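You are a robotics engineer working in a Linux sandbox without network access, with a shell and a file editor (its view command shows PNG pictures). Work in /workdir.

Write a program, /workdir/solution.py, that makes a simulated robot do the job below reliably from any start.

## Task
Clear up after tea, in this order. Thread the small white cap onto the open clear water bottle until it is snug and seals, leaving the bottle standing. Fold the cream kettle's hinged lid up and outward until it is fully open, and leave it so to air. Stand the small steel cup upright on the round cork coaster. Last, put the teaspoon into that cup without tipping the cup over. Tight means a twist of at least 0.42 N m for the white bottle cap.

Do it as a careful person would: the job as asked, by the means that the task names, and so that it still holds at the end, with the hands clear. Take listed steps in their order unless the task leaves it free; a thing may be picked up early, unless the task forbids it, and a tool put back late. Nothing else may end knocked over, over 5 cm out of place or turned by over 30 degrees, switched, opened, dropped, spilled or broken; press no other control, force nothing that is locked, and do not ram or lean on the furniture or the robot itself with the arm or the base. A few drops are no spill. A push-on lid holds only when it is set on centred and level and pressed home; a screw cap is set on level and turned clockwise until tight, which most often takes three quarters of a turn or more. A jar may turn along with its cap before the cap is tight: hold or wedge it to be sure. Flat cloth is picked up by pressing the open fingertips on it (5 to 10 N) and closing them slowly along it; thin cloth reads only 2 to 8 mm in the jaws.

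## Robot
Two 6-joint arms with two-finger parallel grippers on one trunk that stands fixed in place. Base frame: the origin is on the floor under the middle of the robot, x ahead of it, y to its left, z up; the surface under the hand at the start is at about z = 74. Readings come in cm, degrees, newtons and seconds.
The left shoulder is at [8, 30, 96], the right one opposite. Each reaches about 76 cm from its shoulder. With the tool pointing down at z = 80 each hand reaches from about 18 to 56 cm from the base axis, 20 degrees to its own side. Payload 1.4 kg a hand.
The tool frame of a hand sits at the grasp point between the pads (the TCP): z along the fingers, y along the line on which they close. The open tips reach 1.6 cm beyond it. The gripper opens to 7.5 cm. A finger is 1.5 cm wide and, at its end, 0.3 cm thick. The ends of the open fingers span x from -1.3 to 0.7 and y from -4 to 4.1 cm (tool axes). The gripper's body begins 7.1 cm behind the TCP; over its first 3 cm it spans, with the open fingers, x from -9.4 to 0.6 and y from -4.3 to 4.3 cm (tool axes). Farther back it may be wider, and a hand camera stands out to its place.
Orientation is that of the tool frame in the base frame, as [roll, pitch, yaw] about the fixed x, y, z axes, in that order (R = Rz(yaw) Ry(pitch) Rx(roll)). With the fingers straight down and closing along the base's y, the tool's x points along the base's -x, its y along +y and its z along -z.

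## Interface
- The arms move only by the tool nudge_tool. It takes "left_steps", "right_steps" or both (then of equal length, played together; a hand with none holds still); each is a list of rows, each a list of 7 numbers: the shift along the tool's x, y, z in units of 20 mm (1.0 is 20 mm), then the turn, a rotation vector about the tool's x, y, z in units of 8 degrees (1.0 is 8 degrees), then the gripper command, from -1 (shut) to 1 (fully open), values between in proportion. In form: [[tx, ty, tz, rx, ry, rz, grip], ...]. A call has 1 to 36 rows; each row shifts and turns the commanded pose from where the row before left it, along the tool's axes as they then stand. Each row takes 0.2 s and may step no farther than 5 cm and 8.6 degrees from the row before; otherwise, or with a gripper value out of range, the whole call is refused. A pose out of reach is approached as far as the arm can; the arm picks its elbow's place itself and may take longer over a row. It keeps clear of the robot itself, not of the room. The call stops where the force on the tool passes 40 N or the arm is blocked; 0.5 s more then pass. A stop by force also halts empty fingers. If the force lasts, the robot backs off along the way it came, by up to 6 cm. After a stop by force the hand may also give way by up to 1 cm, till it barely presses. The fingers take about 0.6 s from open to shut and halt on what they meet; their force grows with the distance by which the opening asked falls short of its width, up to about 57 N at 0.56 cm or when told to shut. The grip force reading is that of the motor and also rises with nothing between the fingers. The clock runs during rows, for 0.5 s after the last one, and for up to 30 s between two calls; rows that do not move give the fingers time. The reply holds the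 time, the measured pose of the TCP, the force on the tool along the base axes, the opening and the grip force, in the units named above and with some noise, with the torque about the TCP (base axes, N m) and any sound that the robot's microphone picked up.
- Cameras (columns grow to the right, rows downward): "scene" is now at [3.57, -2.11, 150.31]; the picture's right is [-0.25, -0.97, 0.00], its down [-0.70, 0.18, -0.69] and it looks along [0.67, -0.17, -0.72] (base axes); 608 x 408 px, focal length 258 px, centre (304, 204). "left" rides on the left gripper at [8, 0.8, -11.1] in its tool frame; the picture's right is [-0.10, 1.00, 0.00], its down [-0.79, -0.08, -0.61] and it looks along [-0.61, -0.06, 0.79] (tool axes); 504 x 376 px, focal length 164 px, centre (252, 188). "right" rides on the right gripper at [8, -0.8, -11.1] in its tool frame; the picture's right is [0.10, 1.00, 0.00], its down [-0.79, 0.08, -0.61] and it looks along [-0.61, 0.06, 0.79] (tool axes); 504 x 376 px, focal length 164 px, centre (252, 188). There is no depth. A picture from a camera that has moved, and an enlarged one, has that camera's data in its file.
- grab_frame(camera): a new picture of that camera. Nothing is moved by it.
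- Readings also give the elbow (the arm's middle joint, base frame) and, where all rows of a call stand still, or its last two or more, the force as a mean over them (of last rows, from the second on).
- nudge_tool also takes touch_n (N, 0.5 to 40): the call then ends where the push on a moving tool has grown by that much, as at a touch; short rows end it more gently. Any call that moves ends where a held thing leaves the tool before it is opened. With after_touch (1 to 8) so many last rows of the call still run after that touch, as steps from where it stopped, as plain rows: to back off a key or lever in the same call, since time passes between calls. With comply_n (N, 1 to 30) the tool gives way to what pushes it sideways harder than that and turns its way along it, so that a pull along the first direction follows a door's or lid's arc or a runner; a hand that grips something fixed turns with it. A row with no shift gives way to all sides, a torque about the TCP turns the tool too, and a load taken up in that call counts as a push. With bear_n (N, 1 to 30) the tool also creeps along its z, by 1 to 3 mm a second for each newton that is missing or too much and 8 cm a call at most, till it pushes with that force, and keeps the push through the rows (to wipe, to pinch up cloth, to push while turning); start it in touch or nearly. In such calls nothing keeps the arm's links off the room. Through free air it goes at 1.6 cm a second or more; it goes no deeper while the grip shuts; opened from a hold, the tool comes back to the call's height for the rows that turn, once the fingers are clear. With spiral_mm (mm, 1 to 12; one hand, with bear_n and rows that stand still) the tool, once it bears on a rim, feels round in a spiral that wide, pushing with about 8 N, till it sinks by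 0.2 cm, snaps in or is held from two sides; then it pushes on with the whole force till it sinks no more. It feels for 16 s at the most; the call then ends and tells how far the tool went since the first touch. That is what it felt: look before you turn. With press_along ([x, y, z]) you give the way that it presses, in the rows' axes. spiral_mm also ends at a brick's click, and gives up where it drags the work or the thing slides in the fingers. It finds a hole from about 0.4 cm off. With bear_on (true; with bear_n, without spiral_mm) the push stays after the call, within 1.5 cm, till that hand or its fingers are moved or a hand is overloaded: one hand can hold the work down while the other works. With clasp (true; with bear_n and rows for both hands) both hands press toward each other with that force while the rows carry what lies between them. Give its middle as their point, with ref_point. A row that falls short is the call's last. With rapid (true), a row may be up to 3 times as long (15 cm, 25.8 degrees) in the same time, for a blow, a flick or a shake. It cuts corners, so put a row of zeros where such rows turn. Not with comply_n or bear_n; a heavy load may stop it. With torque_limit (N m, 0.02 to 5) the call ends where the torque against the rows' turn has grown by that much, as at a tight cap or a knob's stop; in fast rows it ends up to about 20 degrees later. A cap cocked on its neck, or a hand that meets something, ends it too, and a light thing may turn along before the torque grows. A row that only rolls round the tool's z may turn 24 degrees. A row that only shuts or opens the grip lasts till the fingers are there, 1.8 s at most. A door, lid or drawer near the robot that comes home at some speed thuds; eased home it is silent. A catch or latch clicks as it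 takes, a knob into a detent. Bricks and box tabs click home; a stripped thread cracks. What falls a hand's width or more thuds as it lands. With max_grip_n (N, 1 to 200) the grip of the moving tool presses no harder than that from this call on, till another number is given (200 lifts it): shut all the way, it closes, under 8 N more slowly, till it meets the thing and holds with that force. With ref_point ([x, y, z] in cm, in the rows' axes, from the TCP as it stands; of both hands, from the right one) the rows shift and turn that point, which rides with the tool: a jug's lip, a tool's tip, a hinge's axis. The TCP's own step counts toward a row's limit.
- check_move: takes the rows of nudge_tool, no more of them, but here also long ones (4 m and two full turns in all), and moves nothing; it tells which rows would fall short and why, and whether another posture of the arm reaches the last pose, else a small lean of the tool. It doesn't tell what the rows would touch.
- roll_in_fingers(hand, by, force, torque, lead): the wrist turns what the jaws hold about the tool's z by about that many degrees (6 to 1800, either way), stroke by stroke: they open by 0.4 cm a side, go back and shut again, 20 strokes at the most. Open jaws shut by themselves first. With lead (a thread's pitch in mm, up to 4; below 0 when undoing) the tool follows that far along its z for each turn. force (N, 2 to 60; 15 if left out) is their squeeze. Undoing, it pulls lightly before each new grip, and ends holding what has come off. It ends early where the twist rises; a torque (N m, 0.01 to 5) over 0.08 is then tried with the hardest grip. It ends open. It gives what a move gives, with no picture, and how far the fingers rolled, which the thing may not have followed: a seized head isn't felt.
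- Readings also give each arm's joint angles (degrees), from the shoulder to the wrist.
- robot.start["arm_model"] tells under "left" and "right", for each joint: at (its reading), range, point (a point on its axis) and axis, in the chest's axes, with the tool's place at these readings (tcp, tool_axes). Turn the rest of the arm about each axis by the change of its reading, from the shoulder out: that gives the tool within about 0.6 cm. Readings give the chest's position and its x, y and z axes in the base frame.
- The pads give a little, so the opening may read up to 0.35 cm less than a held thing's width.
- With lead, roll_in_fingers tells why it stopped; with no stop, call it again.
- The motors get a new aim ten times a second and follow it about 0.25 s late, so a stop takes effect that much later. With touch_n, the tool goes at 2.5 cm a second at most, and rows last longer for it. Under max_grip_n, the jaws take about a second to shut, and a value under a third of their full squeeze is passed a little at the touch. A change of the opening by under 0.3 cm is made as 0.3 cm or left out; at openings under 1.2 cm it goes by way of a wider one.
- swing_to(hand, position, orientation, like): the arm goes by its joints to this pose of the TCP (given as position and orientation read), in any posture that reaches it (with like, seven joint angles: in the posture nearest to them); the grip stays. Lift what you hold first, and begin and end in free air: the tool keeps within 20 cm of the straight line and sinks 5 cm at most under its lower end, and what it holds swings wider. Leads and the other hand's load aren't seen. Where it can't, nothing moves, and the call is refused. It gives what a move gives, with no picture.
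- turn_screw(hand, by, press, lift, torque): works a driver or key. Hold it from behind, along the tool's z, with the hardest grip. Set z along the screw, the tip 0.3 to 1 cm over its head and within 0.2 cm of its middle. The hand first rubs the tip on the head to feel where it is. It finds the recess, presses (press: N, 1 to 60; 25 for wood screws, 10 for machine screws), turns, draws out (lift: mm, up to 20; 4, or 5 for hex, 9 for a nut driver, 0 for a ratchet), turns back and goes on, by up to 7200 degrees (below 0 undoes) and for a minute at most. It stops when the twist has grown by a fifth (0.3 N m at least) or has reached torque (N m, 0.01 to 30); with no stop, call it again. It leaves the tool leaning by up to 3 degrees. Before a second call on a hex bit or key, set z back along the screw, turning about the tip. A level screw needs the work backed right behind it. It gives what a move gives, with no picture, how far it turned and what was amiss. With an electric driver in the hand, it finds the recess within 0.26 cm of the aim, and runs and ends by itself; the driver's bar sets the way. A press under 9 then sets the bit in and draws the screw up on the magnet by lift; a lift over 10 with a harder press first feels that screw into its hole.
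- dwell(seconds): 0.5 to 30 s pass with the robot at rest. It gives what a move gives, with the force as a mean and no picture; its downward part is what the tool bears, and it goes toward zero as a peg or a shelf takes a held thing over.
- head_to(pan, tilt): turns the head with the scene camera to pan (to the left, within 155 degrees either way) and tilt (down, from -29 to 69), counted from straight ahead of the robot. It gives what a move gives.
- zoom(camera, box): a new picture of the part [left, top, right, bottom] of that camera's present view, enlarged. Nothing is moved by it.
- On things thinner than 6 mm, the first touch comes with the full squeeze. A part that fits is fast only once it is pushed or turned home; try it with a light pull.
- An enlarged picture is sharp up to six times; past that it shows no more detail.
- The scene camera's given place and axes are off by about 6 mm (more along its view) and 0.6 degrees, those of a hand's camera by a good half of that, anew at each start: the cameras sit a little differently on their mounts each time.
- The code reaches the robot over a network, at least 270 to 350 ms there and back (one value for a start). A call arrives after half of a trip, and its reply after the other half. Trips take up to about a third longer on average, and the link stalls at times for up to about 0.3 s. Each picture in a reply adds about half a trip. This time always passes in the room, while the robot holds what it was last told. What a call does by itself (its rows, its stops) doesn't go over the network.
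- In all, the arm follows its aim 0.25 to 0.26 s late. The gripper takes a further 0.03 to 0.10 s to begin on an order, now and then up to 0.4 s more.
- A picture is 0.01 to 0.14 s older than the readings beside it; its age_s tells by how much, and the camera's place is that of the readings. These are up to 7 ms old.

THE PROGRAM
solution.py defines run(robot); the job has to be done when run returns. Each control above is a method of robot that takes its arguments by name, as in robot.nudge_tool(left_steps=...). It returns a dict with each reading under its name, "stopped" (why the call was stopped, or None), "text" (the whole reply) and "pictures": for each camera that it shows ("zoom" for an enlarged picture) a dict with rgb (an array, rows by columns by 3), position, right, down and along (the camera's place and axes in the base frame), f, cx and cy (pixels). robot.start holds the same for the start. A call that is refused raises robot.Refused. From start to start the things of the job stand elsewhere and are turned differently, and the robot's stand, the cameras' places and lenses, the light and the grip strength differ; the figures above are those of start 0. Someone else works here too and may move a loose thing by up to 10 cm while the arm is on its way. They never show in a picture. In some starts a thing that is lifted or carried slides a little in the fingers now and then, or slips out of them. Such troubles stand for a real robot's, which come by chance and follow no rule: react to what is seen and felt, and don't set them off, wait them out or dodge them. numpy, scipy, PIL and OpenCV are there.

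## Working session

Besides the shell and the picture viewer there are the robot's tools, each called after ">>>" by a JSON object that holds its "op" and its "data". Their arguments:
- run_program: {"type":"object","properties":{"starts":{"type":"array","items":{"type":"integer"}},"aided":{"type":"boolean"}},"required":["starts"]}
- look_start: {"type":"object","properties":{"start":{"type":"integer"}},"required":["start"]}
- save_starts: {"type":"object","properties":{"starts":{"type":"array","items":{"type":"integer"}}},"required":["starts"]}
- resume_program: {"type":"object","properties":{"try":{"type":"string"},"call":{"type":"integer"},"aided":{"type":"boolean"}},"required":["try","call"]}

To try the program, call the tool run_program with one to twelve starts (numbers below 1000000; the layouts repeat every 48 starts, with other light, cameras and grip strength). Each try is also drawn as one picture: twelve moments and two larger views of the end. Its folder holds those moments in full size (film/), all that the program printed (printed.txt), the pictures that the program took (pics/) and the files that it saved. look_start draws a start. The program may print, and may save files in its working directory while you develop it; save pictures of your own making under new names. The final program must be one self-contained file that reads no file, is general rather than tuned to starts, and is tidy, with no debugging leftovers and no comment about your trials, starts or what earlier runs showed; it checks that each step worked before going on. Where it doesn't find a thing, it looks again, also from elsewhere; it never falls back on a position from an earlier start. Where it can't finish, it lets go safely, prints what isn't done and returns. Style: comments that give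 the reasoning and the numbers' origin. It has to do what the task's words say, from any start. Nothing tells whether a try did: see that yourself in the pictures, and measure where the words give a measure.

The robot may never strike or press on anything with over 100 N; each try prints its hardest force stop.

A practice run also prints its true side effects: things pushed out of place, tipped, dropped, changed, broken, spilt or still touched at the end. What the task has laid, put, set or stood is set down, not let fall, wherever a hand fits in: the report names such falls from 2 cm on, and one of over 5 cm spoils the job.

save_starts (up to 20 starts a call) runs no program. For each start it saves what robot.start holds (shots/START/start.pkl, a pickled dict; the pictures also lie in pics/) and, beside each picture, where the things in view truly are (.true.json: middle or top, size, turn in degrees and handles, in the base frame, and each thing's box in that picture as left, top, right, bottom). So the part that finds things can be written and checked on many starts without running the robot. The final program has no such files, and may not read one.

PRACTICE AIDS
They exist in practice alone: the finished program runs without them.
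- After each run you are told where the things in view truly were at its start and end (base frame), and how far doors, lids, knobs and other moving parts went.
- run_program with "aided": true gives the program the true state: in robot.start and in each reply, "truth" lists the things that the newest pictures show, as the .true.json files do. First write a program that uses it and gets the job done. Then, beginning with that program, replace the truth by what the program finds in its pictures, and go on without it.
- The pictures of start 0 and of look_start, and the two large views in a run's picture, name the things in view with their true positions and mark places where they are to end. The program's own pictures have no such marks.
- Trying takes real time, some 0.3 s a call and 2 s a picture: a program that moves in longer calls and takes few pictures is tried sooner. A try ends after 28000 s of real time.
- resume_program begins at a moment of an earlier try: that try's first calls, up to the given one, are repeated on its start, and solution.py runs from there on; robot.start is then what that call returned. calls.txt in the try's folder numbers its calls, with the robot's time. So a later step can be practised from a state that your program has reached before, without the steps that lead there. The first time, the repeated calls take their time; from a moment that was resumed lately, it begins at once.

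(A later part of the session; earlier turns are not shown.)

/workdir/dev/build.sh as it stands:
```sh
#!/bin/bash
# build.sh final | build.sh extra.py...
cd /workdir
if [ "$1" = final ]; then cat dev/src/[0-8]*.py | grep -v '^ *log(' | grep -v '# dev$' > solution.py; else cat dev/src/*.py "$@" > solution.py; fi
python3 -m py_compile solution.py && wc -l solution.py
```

```bash
cd /workdir && cat dev/src/65_find.py dev/src/68_carry.py dev/src/70_bottle.py
```

```text
    def mask_things(self, view, name, place=None):
        """Masks the loads and the other things; with a `place`, only things that may stand before it."""
        for other_name, other in self.things.items():
            away = np.linalg.norm((other.p - view.pose.p)[:2])
            before = place is None or (other_name != "coaster" and away < np.linalg.norm((place - view.pose.p)[:2]) + 3)
            if other_name != name and before:
                other.hide(view)
        for arm in self.arms.values():
            if arm.load:
                balls = arm.load.balls()
                view.hide_balls(arm.pose.at(balls[:, :3]), balls[:, 3])

    def look(self, name, camera="scene", guess=None, **how):
        """Fits a thing anew in a close-up of the place where it was, or where it is guessed to be."""
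        thing = guess or self.things[name]
        view = self.close_up(camera, thing.points(), 2.0)
        self.mask_things(view, name, thing.p)
        return thing.fitted(view, **how)

    def search(self, name, camera="scene"):
        """Searches all of the table that a camera shows. True if the thing is found; it is then noted."""
        if camera == "scene":
            view = self.close_up(camera, [[18, -40, TABLE], [18, 40, TABLE], [80, 0, TABLE + 23]])
        else:
            view = self.picture(camera)
        self.mask_things(view, name)
        spots = CHART[::2, ::2].reshape(-1, 3)
        spots = spots[(np.hypot(spots[:, 0], spots[:, 1]) < 86) & (np.abs(spots[:, 1]) < 52)]
        for guess in scan(view, SHAPES[name], spots):
            thing = self.look(name, camera, guess) if guess.fit > 0.3 else guess
            # A find takes more proof than a thing in its old place; the spoon's handle alone looks like any strip.
            if thing.fit > 0.7 and thing.shown > (0.8 if name == "spoon" else 0.25):
                log("found", name, camera, thing.p, thing.fit, thing.shown, tr(NAMES[name]))
                self.things[name] = thing
                return True
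        return False

    def spot(self, name, camera="scene"):
        """Looks for a thing where it was and, if it is gone, all over the table. True if its place is known.

        A thing that is merely hidden counts as still there. One that is gone stays noted as an
        obstacle, but unconfirmed.
        """
        if camera != "scene":
            self.sight(self.arms[camera])
        if name in self.things:
            before, now = self.things[name], self.look(name, camera)
            log("spot", name, camera, now.p, now.fit, now.shown, tr(NAMES[name]))
            if now.is_there:
                self.things[name] = now
            elif now.is_gone:
                self.things[name] = Thing(before.shape, before.pose)
        return self.is_known(name) or self.search(name, camera)

    def is_known(self, name):
        return name in self.things and self.things[name].is_there

    def locate(self, name):
        """Where a thing is. If the head doesn't find it, the arms make way, and then look themselves."""
        free = [arm for arm in self.arms.values() if not arm.engaged]
        seen = self.is_known(name)
        if not seen:
            for arm in free:
                arm.park()
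            seen = self.spot(name)
        for x, y, z, heading, lean in ((45, 32, 101, -10, 42), (48, 8, 103, -25, 42), (32, 15, 100, -40, 15)):
            for arm in free:
                lookout = Pose([x, y * SIDE[arm.hand], z], aim(heading * SIDE[arm.hand], lean))
                if not seen and arm.margin(lookout) > 1:
                    arm.travel(lookout)
                    seen = self.spot(name, arm.hand)
                    arm.park()
        if not seen:
            self.things.pop(name, None)
            raise Setback(f"the {name} isn't to be seen")
        return self.things[name]

    def survey(self):
        """Brings the places of all known things up to date, as far as the head sees them."""
        for name in list(self.things):
            self.spot(name)


# ---------------------------------------------------------------------------- taking and carrying

TIP = np.array([-0.3, 0.0, 1.1])  # the middle of the pads' last centimetre, in tool axes


def best_of(margin, cost, what, least=0.3):
    """The candidate with the best trade of margin (up to 2 cm) against cost."""
    score = np.where(margin > least, np.minimum(margin, 2.0) - cost, -np.inf)
    if not np.isfinite(score.max()):
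        raise Setback(f"there is no safe way to {what}")
    return score.argmax()


def pinch(point, heading, lean, bank=0.0):
    """The pose whose fingers straddle `point` and reach down to its height, no lower."""
    angle = np.radians(lean)
    above = 0.5 * np.cos(angle) + 1.0 * np.abs(np.sin(angle))  # from TIP to the ends' lowest corner
    return placing(TIP, point + np.asarray(above)[..., None] * UP, aim(heading, lean, bank))


def look_again(rig, name, cameras, **how):
    """The move, as a pose, that a thing has made since it was last seen, by the first camera that shows its place.

    More than a nudge calls for a new plan.
    """
    before = rig.things[name]
    for camera in cameras:
        if camera != "scene":
            rig.sight(rig.arms[camera])
        now = rig.look(name, camera, **how)
        log("again", name, camera, before.p, now.p, now.fit, now.shown, tr(NAMES[name]))
        if now.is_gone or (now.is_there and before.pose.distance(now.pose, per_degree=0.15) > 1.5):
            rig.spot(name, camera)
            raise Setback(f"the {name} isn't where it was")
        if now.is_there:
            rig.things[name] = now
            break
    return rig.things[name].pose @ before.pose.inverse()


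def take(rig, arm, name, grip, gap, widths, squeeze):
    """Picks a thing up from above, watching it on the way down. Held, it keeps the jaws between `widths`."""
    arm.jaws(gap)
    arm.travel(grip.shifted(6 * UP))
    grip = look_again(rig, name, [arm.hand, "scene"]) @ grip
    arm.reach(grip.shifted(2.6 * UP), within=0.2)  # the fingertips are just above even the cup's rim
    grip = look_again(rig, name, [arm.hand]) @ grip
    arm.engaged = True
    arm.reach(grip, step=0.6)
    arm.jaws(0, squeeze)
    if not widths[0] < arm.gap < widths[1]:
        raise Setback(f"the {name} isn't between the fingers")
    home = rig.things.pop(name).pose
    arm.load = Load(name, arm.pose.inverse() @ home, home, arm.gap)
    arm.slide(arm.pose.shifted(3 * UP), step=0.8)
    see_load(rig, arm)


def see_load(rig, arm):
    """Sees how the load has slid or swung between the pads, and notes that."""
    load, tool = arm.load, arm.pose
    pose = tool @ load.held
    x, y, z = tool.R.T
    swing = np.r_[np.radians(np.cross(y, pose.p - tool.at(TIP))), y]
    swing *= load.shape is not CAP  # its outline hardly shows a swing, and the neck will level it
    ways = np.array([0.5 * np.r_[x, 0, 0, 0], 0.15 * np.r_[y, 0, 0, 0], 0.5 * np.r_[z, 0, 0, 0], 5 * swing])
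    view = rig.close_up(arm.hand, Thing(load.shape, pose).points(), 2.0)
    fits = [Thing(load.shape, pose.shifted(-drop * UP)).fitted(view, ways, 0.6, any_edge=True) for drop in (0, 0.8)]
    now = fits[1] if fits[1].fit > fits[0].fit + 0.1 else fits[0]
    log("in hand", load.name, arm.gap, [round(f.fit, 2) for f in fits], now.shown, load.held.error_to(tool.inverse() @ now.pose), now.p, tr(NAMES[load.name]))
    if now.fit > 0.75:
        load.held = tool.inverse() @ now.pose


def set_down(rig, arm, place):
    """Lowers the load from just above a place till it stands there, and lets go."""
    load = arm.load
    end = place @ load.held.inverse()
    arm.reach(end.shifted(1.0 * UP))
    arm.slide(end.shifted(-0.4 * UP), step=0.3)  # the soft joints make some 4 N of the 4 mm
    arm.withdraw(min(arm.gap + 2.4, OPEN))
    rig.things[load.name] = Thing(load.shape, place)


def put_back(rig, arm):
    """Sets the load down where it was taken or, if something has come to stand there, near by."""
    load = arm.load
    dx, dy = grid(range(-12, 13, 2), range(-12, 13, 2))
    places = Pose(load.home.p * [1, 1, 0] + np.column_stack([dx, dy, 0 * dx + TABLE]), about(2, 0 * dx) @ load.home.R)
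    posts = [post for thing in rig.things.values() for post in thing.posts()]
    free = np.min([gap_to_posts(places.at([x, 0, 0]), posts) - radius for x, radius, _ in load.shape.posts], 0)
    above = (places @ load.held.inverse()).shifted(3 * UP)
    k = best_of(np.minimum(free, arm.margin(above)), 0.3 * np.hypot(dx, dy), f"put the {load.name} back")
    arm.travel(above[k])
    see_load(rig, arm)
    set_down(rig, arm, places[k])


def clear_hands(rig):
    """Puts back what a hand carries, lets go of what it holds, and parks both arms."""
    for arm in rig.arms.values():
        if arm.load:
            put_back(rig, arm)
        if arm.engaged:
            arm.withdraw(min(arm.gap + 2.4, OPEN))
    for arm in rig.arms.values():
        arm.park()


# ---------------------------------------------------------------------------- step 1: the cap

CAP_LEANS = np.arange(0, 56, 5.0)
CAP_WIDTHS = (4.0, 4.5)  # the opening reads 4.2 on the cap, and less on the bare neck
CAP_GAP = 5.6  # the jaws' opening when they pass round the cap
NECK_SEARCH = [np.zeros(3), *0.45 * level([180, 0, 60, 240, 120, 300]), *0.8 * level([150, 330, 210, 30, 90, 270])]
CAP_TWIST = 0.72  # N m: the 0.42 that are asked, up to 0.15 of joint friction in the reading, and as much to spare


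def on_cap(rig, heading, lean):
    """The left hand's grip on the cap while that is on the neck."""
    return pinch(rig.things["bottle"].p + CAP_SEAT * UP, heading, lean)


def plan_sweeps(rig, holder):
    """For each of CAP_LEANS, the first and last heading of the left hand's widest sweep round the neck."""
    headings = np.arange(120, -150, -5.0)
    lean, heading = grid(CAP_LEANS, headings)
    poses = on_cap(rig, heading, lean)
    margins = [rig.arms["left"].margin(poses.shifted(up * UP), gap=CAP_GAP, but=["bottle", "cap"], other_arm=holder)
               for up in (-0.3, 3.2)]
    sweeps = np.zeros((len(CAP_LEANS), 2))
    for k, free in enumerate((np.minimum(*margins) > 0.5).reshape(len(CAP_LEANS), -1)):
        runs = np.flatnonzero(np.diff(np.r_[0, free, 0])).reshape(-1, 2)
        if len(runs):
            first, end = runs[np.diff(runs).argmax()]
            spare = max(0, end - first - 25) // 2  # 120 degrees are enough
            sweeps[k] = headings[first + spare], headings[end - 1 - spare]
    return sweeps


def plan_cap(rig, holder):
    """The cost of the best way to take the cap and turn it, and that way: heading, lean, first and last heading.

    The hand keeps its lean from the table to the neck, which keeps the cap level. A sweep has to
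    exceed the 20 degrees or so by which the arm winds up against a tight cap.
    """
    heading, lean = grid(range(-120, 121, 10), CAP_LEANS)
    first, last = np.resize(plan_sweeps(rig, holder), (len(lean), 2)).T
    margin = 2.0 * (first - last >= 35)
    if rig.cap == "off":
        grips = pinch(rig.things["cap"].p + 0.2 * UP, heading, lean)
        for up in (0, 6):
            margin = np.minimum(margin, rig.arms["left"].margin(grips.shifted(up * UP), gap=6.5, but=["cap"],
                                                                touch=["table"], other_arm=holder))
    cost = 0.015 * lean + 100 / np.maximum(first - last, 1) + 0.002 * np.abs(heading)
    cost = np.where(margin > 0.3, cost - margin, np.inf)
    return cost.min(), np.column_stack([heading, lean, first, last])[cost.argmin()]


def plan_hold(rig):
    """The right hand's grip on the bottle that leaves the left one the most room, and the left one's way.

    The hand lies nearly level: steeper, its body would meet the bottle. Its camera then hangs
    below it, which keeps the grip high, just under the bottle's shoulder.
    """
    arm = rig.arms["right"]
    heading, lean, spare = grid(range(-10, 130, 8), (79, 85, 91), (1.0, 1.8))
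    height = 10.7 * np.sin(np.radians(lean)) - 11.9 * np.cos(np.radians(lean)) + spare
    grips = placing([-0.3, 0, 0.7], rig.things["bottle"].p + height[:, None] * UP, aim(heading, lean))
    margin = np.minimum.reduce([arm.margin(grips.shifted(-back * level(heading)), gap=OPEN, but=but)
                                for back, but in ((0, ["bottle"]), (3.5, ["bottle"]), (7, []))])
    cost, cap_ways = np.full(len(margin), np.inf), {}
    for k in np.flatnonzero(margin > 0.3):
        cost[k], cap_ways[k] = plan_cap(rig, arm.balls(arm.joints(grips[k]), gap=6.7))
    k = best_of(np.minimum(margin, 1.2), cost, "hold the bottle and cap it")
    log("hold", heading[k], lean[k], height[k].round(1), margin[k].round(2), cost[k].round(2), "cap", cap_ways[k])
    return grips[k], cap_ways[k]


def hold_bottle(rig, grip):
    """Takes the bottle by its body where it stands, so that it can't turn with the cap.

    The open jaws pass it with 3 mm a side. The calibration is less sure than that for a level hand,
    so the last word on the grip is with the hand's own camera.
    """
    arm, ahead = rig.arms["right"], level(heading_of(grip.R))
    arm.jaws(OPEN)
    arm.travel(grip.shifted(-7 * ahead))
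    grip = grip.shifted(look_again(rig, "bottle", ["scene"]).p)
    arm.reach(grip.shifted(-4 * ahead))
    rig.picture("right")
    axes = np.array([ahead, np.cross(UP, ahead), UP])
    ways = np.block([[axes * [[1], [1], [0.7]], 0 * axes], [0 * axes[:2], 1.5 * axes[:2]]])
    seen = rig.look("bottle", "right", ways=ways, reach=0.8, any_edge=True)
    log("hand sees bottle", axes @ (seen.pose.at(11 * UP) - rig.things["bottle"].pose.at(11 * UP)), turn_of(seen.pose.R @ rig.things["bottle"].pose.R.T), seen.fit, seen.shown, tr("water bottle"))
    if seen.is_there:
        grip = seen.pose @ rig.things["bottle"].pose.inverse() @ grip
        arm.reach(grip.shifted(-4 * ahead))
    elif np.linalg.norm(look_again(rig, "bottle", ["scene"]).p) > 0.3:
        raise Setback("the bottle isn't before the fingers")
    arm.engaged = True
    arm.reach(grip, step=0.6, within=0.2)
    arm.jaws(0, squeeze=40)
    if arm.gap < 6.2:
        raise Setback("the bottle isn't between the fingers")
    # The grip shifts and tilts the bottle a little; it is the neck's place that counts from here on.
    now = rig.look("bottle", ways=np.diag([0.5, 0.5, 0, 1.0, 1.0, 0]))
    log("held bottle", rig.things["bottle"].p, now.pose.at([0, 0, BOTTLE_HEIGHT]), now.fit, now.shown, tr("water bottle"))
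    if now.is_there and now.fit > 0.8:
        rig.things["bottle"].pose = Pose([*now.pose.at([0, 0, BOTTLE_HEIGHT])[:2], TABLE], np.eye(3))


def feel_onto_neck(arm, mouth, heading):
    """Sets the cap on the neck's mouth and circles it there under 3 N. True if it drops over the neck.

    Twisting it to and fro keeps it from sticking. That has to end soon after the drop, as a twist
    back past the thread's start takes the bottle along.
    """
    def over(height, angle=0.0):
        aside = 0.3 * ramp(angle, 0, 90) * level(angle)
        return arm.load.upright(mouth + aside + height * UP, heading + 12 * (level(1.5 * angle)[0] - 1))

    def has_dropped():
        return arm.pose.at(arm.load.held.p)[2] < mouth[2] - 0.5

    arm.reach(over(0.5), within=0.15)
    arm.slide(over(-0.2), step=0.3)
    for end in range(60, 481, 60):
        arm.follow([arm.joints(over(-0.2, angle)) for angle in range(end - 45, end + 1, 15)], push=[0, 0, -3, 0, 0, 0])
        log("  ring", end, arm.pose.at(arm.load.held.p) - mouth)
        if has_dropped():
            break
    arm.slide(arm.load.upright(mouth - 1.3 * UP, heading_of(arm.pose.R)), step=0.3)
    log("seat", end, arm.pose.at(arm.load.held.p) - mouth)
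    if has_dropped():
        return True
    arm.slide(over(1.3), step=0.6)
    return False


def set_cap_on(rig, heading, lean, first):
    """Brings the cap onto the neck. It has about 1 mm of play, less than the sight's error, so it has to be felt on.

    In circles wider than a few millimetres it only sticks to the rim; so it is lifted and tried a little aside.
    """
    arm, mouth = rig.arms["left"], rig.things["bottle"].p + BOTTLE_HEIGHT * UP
    take(rig, arm, "cap", pinch(rig.things["cap"].p + 0.2 * UP, heading, lean), 6.5, CAP_WIDTHS, squeeze=45)
    arm.travel(arm.load.upright(mouth + 2 * UP, first))
    see_load(rig, arm)
    if not any(feel_onto_neck(arm, mouth + offset, first) for offset in NECK_SEARCH):
        raise Setback("the cap doesn't go over the neck")
    arm.load, rig.cap, rig.cap_turn = None, "on", 0.0
    rig.things["bottle"].shape = CAPPED_BOTTLE
    arm.let_go(CAP_GAP)


def stroke(rig, lean, start, end):
    """Takes the cap at the heading `start` and turns it toward `end`. Returns the turn, and whether it got tight.

    The twist rises by up to 0.1 N m a degree once the cap is home, and from about 1.1 N m the cap would roll
    out of the fingers. So it is read after each piece of the stroke, and the pieces shrink as it nears its mark.
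    """
    arm = rig.arms["left"]

    def sweep(start, end, step):
        return arm.joints(on_cap(rig, np.linspace(start, end, int(abs(end - start) / step) + 2), lean))[1:]

    arm.glide(sweep(heading_of(arm.pose.R), start, 6))
    arm.reach(on_cap(rig, start, lean))
    arm.jaws(0, squeeze=45)
    if arm.gap < CAP_WIDTHS[0]:
        rig.cap = "off"
        raise Setback("the cap isn't on the neck")
    way, heading, twist = np.sign(end - start), start, 0.0
    push = [0, 0, -3, 0, 0, 0] if way < 0 else None  # 3 N help the thread to take
    while (end - heading) * way > 1 and twist < CAP_TWIST + 0.15 * (way > 0):
        piece = way * min(max((CAP_TWIST + 0.2 - twist) / 0.1, 2), abs(end - heading))
        if arm.follow(sweep(heading, heading + piece, 3), push=push):
            raise Setback("the left hand lost its hold on the cap")
        heading, twist = heading + piece, -way * arm.torque[2]
    turn = abs(wrap(heading_of(arm.pose.R) - start))
    log("stroke", way, turn, twist, arm.pose.p - on_cap(rig, heading_of(arm.pose.R), lean).p, arm.gap, tr("water bottle", "white bottle cap"))
    arm.let_go(CAP_GAP)
    return turn, twist >= CAP_TWIST


def tighten(rig, lean, first, last):
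    """Turns the cap clockwise till it is tight. One high twist may be a snag, so a new grip has to meet it at once, too."""
    was_tight = False
    while rig.cap_turn < 900:
        turn, is_tight = stroke(rig, lean, first, last)
        if is_tight and was_tight and turn < 35:
            return
        rig.cap_turn, was_tight = rig.cap_turn + turn, is_tight
    rig.cap_turn = 0.0
    raise Setback("the cap turns without getting tight")


def cap_bottle(rig):
    """The right hand holds the bottle; the left one sets the cap on and screws it tight."""
    arm = rig.arms["left"]
    rig.locate("bottle")
    if rig.cap == "off":
        try:
            rig.locate("cap")
        except Setback:
            rig.cap = "on"  # having slipped, it may lie on the neck; the fingers will tell
            raise
    grip, (heading, lean, first, last) = plan_hold(rig)
    hold_bottle(rig, grip)
    if rig.cap == "off":
        set_cap_on(rig, heading, lean, first)
    else:
        arm.jaws(CAP_GAP)
        arm.travel(on_cap(rig, first, lean).shifted(3.2 * UP))
        arm.engaged = True
    # The thread is some 450 degrees long. A cap that jams much sooner may sit cocked, and is started anew.
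    tighten(rig, lean, first, last)
    if rig.cap_turn < 400:
        for _ in range(int(rig.cap_turn / (first - last)) + 2):
            stroke(rig, lean, last, first)
        rig.cap_turn = 0.0
        tighten(rig, lean, first, last)
    rig.cap = "tight"
    arm.withdraw()


def is_capped(rig):
    """The cap was felt to be tight, and the bottle is seen standing."""
    return rig.cap == "tight" and rig.locate("bottle").is_there
```

```bash
cd /workdir && cat dev/src/75_kettle.py dev/src/80_cup.py dev/src/85_run.py dev/src/90_debug.py
```

```text
# ---------------------------------------------------------------------------- step 2: the kettle

LID_OPEN = 82.0
RIM = 19.6  # the height of the spout's rim
LID_PLATE = np.maximum(ring(5.7, 0, -6.2), [-10.5, -9, 0])  # in the lid's frame: a disc with a straight front edge
LOWER_FACE, TIP_TOP = np.array([0.65, 0, 0.3]), np.array([-0.8, 0, 1.6])  # on the shut fingers, in tool axes


def lid_frame(kettle, angle):
    """The lid's frame, with its origin on the hinge."""
    return kettle.pose @ Pose(HINGE, about(1, angle))


def on_knob(kettle, heading, lean, angle=0.0):
    """The grip on the knob at a lid angle. The knob pivots between the pads, so the hand keeps its lean."""
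    lid = lid_frame(kettle, angle)
    return placing([-0.5, 0, 0.3], lid.at(KNOB - HINGE + 0.1 * UP), lid.R @ aim(heading, lean) @ about(1, -angle))


def on_spout(kettle, side, heading, lean):
    """Shut fingers that lie across the rim of the spout's left or right wall, clear of the lid."""
    return kettle.pose @ placing(LOWER_FACE, [-6.9, 1.7 * side, RIM], aim(heading, lean))


def under_lid(kettle, side, heading, lean, depth):
    """Shut fingers that reach in over the rim, `depth` past the lid's front edge."""
    return kettle.pose @ placing(TIP_TOP, [-3.6, 2.6 * side, RIM + 2.3] + depth * level(heading), aim(heading, lean))


def on_underside(kettle, heading, lean, angle):
    """Shut fingers whose tips touch the lid's underside at a lid angle: on its middle line, or the kettle would swivel."""
    return placing(TIP_TOP, lid_frame(kettle, angle).at([-7.0, 0, -1.05]), kettle.pose.R @ aim(heading, lean))


def plan_lid(rig):
    """The hand that works the lid, and heading and lean for each of the two hands' parts."""
    kettle = rig.things["kettle"]
    arm = min(rig.arms.values(), key=lambda arm: np.linalg.norm(kettle.p - ARM_BASE[arm.hand]))
    helper, side = rig.arms[OTHER[arm.hand]], SIDE[arm.hand]
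    far = (np.full((1, 3), 1e3), np.zeros(1))

    def choose(who, poses, gap, cost, other_arms, what, leans=range(58, 92, 4)):
        heading, lean = grid(-SIDE[who.hand] * np.arange(-20, 76, 5.0), leans)
        way = poses(heading, lean)
        margin = np.min([who.margin(pose, gap=gap, touch=["kettle"], other_arm=other)
                         for pose in way for other in other_arms], 0)
        stretch = np.max([ramp(who.joints(pose)[:, 2], ELBOW_STRAIGHT + 35, ELBOW_STRAIGHT) for pose in way], 0)
        k = best_of(margin, cost(heading, lean) + 2 * stretch, what)
        log(what, who.hand, heading[k], lean[k], margin[k].round(2))
        return heading[k], lean[k]

    knob = choose(arm, lambda h, l: [on_knob(kettle, h, l, a) for a in (0, 30)], 5.0,
                  lambda h, l: 0.03 * np.abs(l - 70) + 0.02 * np.abs(h + 25 * side), [far], "take the knob")
    holding = [arm.balls(arm.joints(on_knob(kettle, *knob, a)), gap=2.3) for a in (0, 28)]
    press = choose(helper, lambda h, l: [on_spout(kettle, -side, h, l)], 0.0,
                   lambda h, l: 0.02 * np.abs(l - 78) + 0.01 * np.abs(h - 45 * side), holding[:1], "press")
    prop = choose(helper, lambda h, l: [under_lid(kettle, -side, h, l, d) for d in (-2, 2)], 0.0,
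                  lambda h, l: 0.03 * np.abs(l - 86) + 0.01 * np.abs(h - 40 * side), holding[1:], "prop")
    push = choose(arm, lambda h, l: [under_lid(kettle, side, h, l, 2)] + [on_underside(kettle, h, l, a) for a in (50, 90)],
                  0.0, lambda h, l: 0.03 * np.abs(l - 82) + 0.01 * np.abs(h + 25 * side), [far], "push", range(78, 92, 4))
    return arm, helper, knob, press, prop, push


def tug_lid(arm, helper, knob, spout):
    """Frees the lid from its catch, which may take more than the kettle weighs: the helper holds the kettle down.

    The arm is a soft spring out here, and a steady pull would fling it up when the catch gives.
    So it tugs, a little harder each time, and falls back to 3 N. True if the lid came up.
    With the kettle's own 15 N, a press of 17 N outweighs any catch; much more would count as a blocked arm.
    """
    q, helper_q = arm.joints(knob), helper.joints(spout)
    height, press = arm.pose.p[2], 0.0

    def press_with(force):
        steps = int(abs(force - press) / 1.5) + 2
        if helper.send([helper.pushing(helper_q, -f * UP) for f in np.linspace(press, force, steps)[1:]]):
            raise Setback("the kettle can't be held down")
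        return force

    for pull in np.arange(6, 33, 2.0):
        press = press_with(min(0.8 * pull, 17.0))
        tug = np.r_[np.linspace(3, pull, 5)[1:], np.linspace(pull, 3, 4)[1:]]
        stopped = arm.send([arm.pushing(q, f * UP) for f in tug], rapid=True)
        log("tug", pull, arm.pose.p[2] - height, arm.gap, stopped)
        if stopped or arm.gap < 1.5:
            raise Setback("the knob slipped from the fingers")
        if arm.pose.p[2] > height + 1.8:
            break
    press_with(0.0)
    helper.slide(spout.shifted(0.8 * UP))
    return arm.pose.p[2] > height + 1.0


def lift_lid(rig, arm, helper, knob, press, prop):
    """Lifts the lid by its knob till the helper's fingers fit under it, and leaves it lying on them."""
    side = SIDE[arm.hand]
    grip = on_knob(rig.things["kettle"], *knob)
    arm.jaws(5.0)
    arm.travel(grip.shifted(UP - 4 * grip.R[:, 2]))
    look_again(rig, "kettle", ["scene"], ways=SHIFTED)  # the hand hides the handle, which shows the turn
    kettle = rig.things["kettle"]
    grip, spout = on_knob(kettle, *knob), on_spout(kettle, -side, *press)
    arm.engaged = True
    arm.reach(grip, step=0.6, within=0.25)
    arm.jaws(0, squeeze=200)
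    if not 1.7 < arm.gap < 2.8:
        raise Setback("the knob isn't between the fingers")
    helper.jaws(0)
    helper.travel(spout.shifted(1.5 * UP - 4 * spout.R[:, 2]))
    helper.engaged = True
    helper.reach(spout.shifted(0.6 * UP), step=0.6, within=0.25)
    if not tug_lid(arm, helper, grip, spout):
        raise Setback("the kettle's lid doesn't give")
    arm.slide(*[on_knob(kettle, *knob, angle) for angle in (20, 24, 28)], step=0.6)
    helper.reach(under_lid(kettle, -side, *prop, -2.5), within=0.3)
    helper.slide(under_lid(kettle, -side, *prop, 2), step=0.6)
    arm.withdraw(5.0)


def see_lid(rig):
    """The lid's angle, by the dark plate that the head sees above a raised lid's hinge; 0 if there is none."""
    kettle = rig.locate("kettle")
    view = rig.close_up("scene", kettle.pose.at(lathe((8, 18), (8, 32))))
    (angles, turns), scores = grid(range(62, 92, 2), range(-14, 15, 2)), []  # the work may have turned the kettle a little
    for angle, turn in zip(angles, turns):
        lid = lid_frame(kettle, angle).swung(kettle.p, about(2, turn))
        points, normals = outline(view, [lid.at(LID_PLATE)], 0.3)
        inside, outside = (sample(view.tint[..., 2], view.project(points + way * normals)) for way in (-0.3, 0.3))
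        scores.append(ramp(outside - inside, 0, 0.6).mean())
    log("lid", angles[np.argmax(scores)], max(scores), tr("kettle", "kettle lid"))
    return angles[np.argmax(scores)] * (max(scores) > 0.55)  # a raised lid scores about 0.9, a shut one 0.3


def open_kettle(rig):
    """One hand lifts the lid by its knob, the other props it, and the first pushes it up from below.

    The hand can't follow the knob all the way: it ends up behind the lid, out of reach. Short of
    about 70 degrees the lid would fall shut again.
    """
    rig.spot("kettle")
    is_shut = see_lid(rig) == 0
    arm, helper, knob, press, prop, push = plan_lid(rig)
    if is_shut:
        lift_lid(rig, arm, helper, knob, press, prop)
    kettle, side = rig.things["kettle"], SIDE[arm.hand]
    arm.jaws(0)
    (arm.reach if is_shut else arm.travel)(under_lid(kettle, side, *push, -3.5))
    arm.engaged = True
    arm.slide(under_lid(kettle, side, *push, 2), step=0.6)
    if is_shut:
        helper.withdraw()
    kettle.shape = OPEN_KETTLE
    # The 5 degrees past the lid's stop are taken up by the soft joints.
    arm.slide(*[on_underside(kettle, *push, angle) for angle in np.linspace(40, LID_OPEN + 5, 12)], step=0.6)
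    arm.withdraw()


def is_open(rig):
    seen_open = see_lid(rig) >= LID_OPEN - 6  # the sight is good to some 3 degrees
    rig.things["kettle"].shape = OPEN_KETTLE if seen_open else KETTLE
    return seen_open


# ---------------------------------------------------------------------------- step 3: the cup

WALL_RADIUS, WALL_FLARE = 3.55, 5.0  # of the cup's wall, 2 cm under its rim
THIN = (0.25, 1.3)  # the opening reads 0.5 to 0.75 on the cup's wall and on the spoon's handle


def on_wall(place, heading, lean, side):
    """The grip on the left or right wall of a cup that stands at `place`; the jaws don't span the whole cup.

    They reach 2.2 cm down the wall, where the pads' middle is 0.6 cm off that of their ends.
    """
    aside = WALL_RADIUS * np.asarray(side)[..., None] * level(heading + 90)
    return pinch(place + aside - 0.6 * level(heading) + (CUP_HEIGHT - 2.2) * UP, heading, lean, -side * WALL_FLARE)


def plan_cup(rig):
    """The arm and its grip on the cup, and the turn to give the cup on its way to the coaster."""
    cup, goal = rig.things["cup"].p, rig.things["coaster"].p + COASTER_HEIGHT * UP
    heading, lean, side, turn = grid(range(-120, 121, 15), range(0, 46, 5), (-1, 1), range(-90, 91, 15))
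    grips, ends = on_wall(cup, heading, lean, side), on_wall(goal, heading + turn, lean, side)
    arms = list(rig.arms.values())
    margin = np.array([np.min([arm.margin(poses.shifted(up * UP), gap=3.0, but=["cup"])
                               for poses in (grips, ends) for up in (0, 6)], 0) for arm in arms])
    cost = 0.03 * lean + 0.003 * (np.abs(turn) + np.abs(heading))
    which, k = np.unravel_index(best_of(margin, cost, "take the cup to the coaster"), margin.shape)
    log("cup plan", arms[which].hand, heading[k], lean[k], side[k], turn[k], margin[which, k])
    return arms[which], grips[k], turn[k]


def stand_cup(rig):
    """Carries the cup by its wall, a few centimetres over the table, and sets it on the coaster's middle."""
    arm, grip, turn = plan_cup(rig)
    take(rig, arm, "cup", grip, 3.0, THIN, squeeze=25)
    goal = Pose(rig.things["coaster"].p + COASTER_HEIGHT * UP, about(2, turn) @ arm.load.home.R)
    arm.travel((goal @ arm.load.held.inverse()).shifted(3 * UP))
    goal = goal.shifted(look_again(rig, "coaster", [arm.hand, "scene"]).p)
    see_load(rig, arm)
    set_down(rig, arm, goal)
    rig.spot("cup", arm.hand)


def is_on_coaster(rig):
    """The cup's rim is seen level, and its foot (3.1 in radius) lies well within the coaster (5.0)."""
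    return np.linalg.norm((rig.locate("cup").p - rig.locate("coaster").p)[:2]) < 1.5


# ---------------------------------------------------------------------------- step 4: the spoon

SPOON_GRIP, SPOON_TIP = np.array([-3.2, 0, 0.1]), np.array([7.0, 0, 1.2])
SPOON_SLOPE = 44.0  # a little steeper than it comes to rest, from the bottom's corner over the rim
# At rest it slopes by 40 degrees, and only its handle shows. The origin is under the middle of the cup.
SPOON_AT_REST = placing([0, 0, 0.7], [-2.95, 0, 4.85], about(1, 40))
LEANING_SPOON = Shape("other", [SPOON_AT_REST.at(SPOON.pieces[0]), SPOON_AT_REST.at(mirrored([-4, 0.42, 0.6], [-0.8, 0.32, 0.9]))],
                      [(-5.0, 1.5, 7.5), (-7.5, 1.5, 9.6)], is_round=False, any_edge=True)


def in_cup(cup, heading):
    """The spoon in the cup, bowl first, half a centimetre short of resting there."""
    return placing(SPOON_TIP, cup.p + 2.2 * level(heading) + 0.8 * UP, about(2, heading) @ about(1, SPOON_SLOPE))


def plan_spoon(rig):
    """The arm and its grip across the spoon's handle, and the heading that the spoon gets in the cup."""
    spoon, cup = rig.things["spoon"], rig.things["cup"]
    about_face, lean, heading = grid((0, 180), range(-40, 46, 5), range(-180, 180, 15))
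    on_handle = pinch(SPOON_GRIP, about_face, lean)
    grips, ends = spoon.pose @ on_handle, in_cup(cup, heading) @ on_handle
    arms = list(rig.arms.values())
    margin = np.array([np.min([arm.margin(poses.shifted(up * UP), gap=3.0, but=["spoon"], touch=["table", touched])
                               for poses, touched in ((grips, "coaster"), (ends, "cup")) for up in (0, 6)], 0)
                       for arm in arms])
    cost = np.array([0.03 * np.abs(lean) + 0.003 * np.abs(arm.joints(grips) - arm.joints(ends)).max(-1) for arm in arms])
    which, k = np.unravel_index(best_of(margin, cost, "take the spoon to the cup"), margin.shape)
    log("spoon plan", arms[which].hand, about_face[k], lean[k], heading[k], margin[which, k])
    return arms[which], grips[k], heading[k]


def put_spoon(rig):
    """Lowers the spoon over the middle of the cup and lays it against the rim, so that it has no way to fall."""
    arm, grip, heading = plan_spoon(rig)
    take(rig, arm, "spoon", grip, 3.0, THIN, squeeze=25)
    back = 2 * UP - 1.5 * level(heading)
    arm.travel((in_cup(rig.things["cup"], heading) @ arm.load.held.inverse()).shifted(back + 4 * UP))
    look_again(rig, "cup", [arm.hand, "scene"])
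    see_load(rig, arm)
    end = in_cup(rig.things["cup"], heading) @ arm.load.held.inverse()
    arm.reach(end.shifted(back), step=0.8, within=0.2)
    arm.slide(end, step=0.3)
    arm.withdraw(2.5)
    rig.things["spoon"] = Thing(LEANING_SPOON, Pose(rig.things["cup"].p, about(2, heading)))


def see_handle(rig, cup):
    """The spoon's handle where it leans out over the cup's rim, on whichever side; None if there is none."""
    view = rig.close_up("scene", cup.pose.at(lathe((9, 4), (9, 11))))

    def score(handle):
        points, normals = outline(view, handle.pieces(), 0.25)
        return handle.fit * sample(view.colours["other"], view.project(points - 0.25 * normals)).mean()

    handle = max((Thing(LEANING_SPOON, Pose(cup.p, about(2, heading))).fitted(view, np.diag([0.8, 0.8, 0.3, 3, 3, 10]), 0.6)
                  for heading in range(0, 360, 5)), key=score)
    log("handle", bearing(handle.pose.R[:, 0]), score(handle), handle.shown, tr("teaspoon"))
    return handle if score(handle) > 0.83 else None  # a handle scores about 0.95, other edges up to 0.75


def is_in_cup(rig):
    """The spoon's handle is seen leaning out of the cup. If not, the spoon has to be found on the table."""
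    cup, spoon = rig.locate("cup"), rig.things.get("spoon")
    if rig.is_known("spoon") and spoon.shape is SPOON and spoon.shown > 0.8:
        return False
    handle = see_handle(rig, cup)
    if handle:
        rig.things["spoon"] = handle
        return True
    if spoon and spoon.shape is LEANING_SPOON:
        del rig.things["spoon"]
    rig.locate("spoon")
    return False

# ---------------------------------------------------------------------------- the job

Step = namedtuple("Step", "name do holds")
STEPS = (Step("screw the cap onto the bottle", cap_bottle, is_capped),
         Step("open the kettle's lid", open_kettle, is_open),
         Step("stand the cup on the coaster", stand_cup, is_on_coaster),
         Step("put the spoon into the cup", put_spoon, is_in_cup))
ROUNDS = 16  # one for each step, one for the last check, and the rest for setbacks


def get_bearings(rig):
    """Calibrates and finds all things, as they are in the way of the steps that don't need them."""
    rig.calibrate()
    for name in SHAPES:
        with suppress(Setback):
            rig.locate(name)


def recover(rig):
    """Lets what may have fallen come to rest, and sees what has changed before the arms move."""
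    rig.call("dwell", seconds=1.0)
    rig.survey()


def give_up(rig):
    """Clears the hands. A load that can't be put back is lowered till it meets something."""
    with suppress(Setback):
        clear_hands(rig)
    for arm in rig.arms.values():
        with suppress(Setback):
            if arm.load:
                arm.slide(arm.pose.shifted((TABLE - arm.pose.p[2]) * UP), step=0.5, touch_n=10)
            if arm.engaged:
                arm.withdraw(min(arm.gap + 2.4, OPEN))


def run(robot):
    """In each round the hands are cleared, the steps are checked in order, and the first that doesn't hold is done."""
    rig = Rig(robot)
    to_do, troubled = STEPS, False
    for rounds_left in reversed(range(ROUNDS)):
        try:
            if not rig.things:
                get_bearings(rig)
            elif troubled:
                recover(rig)
            troubled = False
            clear_hands(rig)
            rig.survey()
            to_do = list(STEPS)
            while to_do and to_do[0].holds(rig):
                to_do.pop(0)
            if not to_do:
                print("All is done.")
                return
            if rounds_left:
                log("STEP", to_do[0].name)
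                to_do[0].do(rig)
        except Setback as setback:
            print(f"Setback: {setback}.")
            log("SETBACK", setback)
            troubled = True
    give_up(rig)
    print(f"Not done: {'; '.join(step.name for step in to_do)}.")

# ---- dev only
import pickle as _pk, time as _time
_LOG = open('log.txt', 'w'); _REC = []; _TRUTH = {}; _STATE = {'n': 0, 'rig': None}
np.set_printoptions(suppress=True, linewidth=170, precision=2)
def log(*a): print(*[round(float(x), 2) if isinstance(x, (float, np.floating)) else x for x in a], file=_LOG, flush=True)
_call, _picture, _init = Rig.call, Rig.picture, Rig.__init__
def _dinit(self, robot):
    _STATE['rig'] = self
    for t in robot.start.get('truth', []): _TRUTH[t['name']] = t
    _init(self, robot)
def _dcall(self, name, **k):
    r = _call(self, name, **k); _STATE['n'] += 1
    for t in r.get('truth', []): _TRUTH[t['name']] = t
    if 'left_position' in r:
        for h in ('left', 'right'):
            if h + '_steps' in k or k.get('hand') == h:
                extra = '|'.join(l for l in r['text'].split('\n') if not l.startswith(('left_', 'right_', 'chest', 'head', 'time', 'left joints', 'right joints')))
                P = self.arms[h].pose
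                log(f"  #{_STATE['n']} {r['time_s']} {h[0]} n={len(k.get(h + '_steps', []))}", P.p, 'F', r[h + '_force'], 'T', r[h + '_ft_torque'], 'g', r[h + '_finger_gap'], r[h + '_finger_force'], {a: b for a, b in k.items() if not a.endswith('_steps')} or '', extra[:330])
    return r
def _dpicture(self, camera, box=None):
    v = _picture(self, camera, box)
    import sys
    fr = sys._getframe(1); names = []
    while fr and len(names) < 6: names.append(fr.f_code.co_name); fr = fr.f_back
    _close()
    _REC.append(dict(n=_STATE['n'], cam=camera, view=v, by=names, truth=dict(_TRUTH), zoom=box is not None,
                     arms={h: (a.pose.p, a.pose.R, a.gap, a.q) for h, a in self.arms.items()}))
    return v
def _close():
    if _REC and 'view' in _REC[-1]:
        d = _REC[-1]; v = d.pop('view')
        d.update(f=v.f, centre=v.centre, pose=(v.pose.p, v.pose.R), given=(v.given.p, v.given.R), wood=v.wood_tint, seen=cv2.imencode('.png', np.uint8(v.seen))[1])
Rig.call, Rig.picture, Rig.__init__ = _dcall, _dpicture, _dinit
_fitted=Thing.fitted
def _dfitted(self,v,*a,**k):
    t=_fitted(self,v,*a,**k); d=_REC[-1]
    if d.get('view') is v and t.fit > d.get('fit', -1) + 0.1:
        p,n,o,_=t.edges(v,0.25,k.get('any_edge',False) or t.shape.any_edge); d['draw']=(v.project(p),v.project((p+n*o[:,None])[o<9])); d['note']=f'{t.fit:.2f} {t.shown:.2f}'; d['thing']=(t.p,t.pose.R); d['fit']=t.fit; d['guess']=(self.p,self.pose.R)
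        d['name']=[n for n,s in SHAPES.items() if s is t.shape or (n=='kettle' and t.shape is OPEN_KETTLE) or (n=='spoon' and t.shape is LEANING_SPOON) or (n=='bottle' and t.shape is CAPPED_BOTTLE)][0]
    return t
Thing.fitted=_dfitted
def dump():
    _close(); rig = _STATE['rig']
    _pk.dump(dict(rec=_REC, errors={h: a.errors for h, a in rig.arms.items()}, head=rig.head_error, chart=rig.chart and [np.float16(c) for c in rig.chart]), open('rec.pkl', 'wb'))
def tr(*names): return ' '.join(f"{n}:{_TRUTH[n]['centre']} y{_TRUTH[n].get('yaw')} t{_TRUTH[n].get('tilt')}" for n in names if n in _TRUTH)
NAMES={'kettle':'kettle','bottle':'water bottle','coaster':'coaster','cup':'steel cup','spoon':'teaspoon','cap':'white bottle cap'}
_run = run
def run(robot):
    try: _run(robot)
    finally: dump()
```

```bash
cd /workdir && cp -r dev/src dev/src_v9 && dev/build.sh
```

```text
1804 solution.py
```

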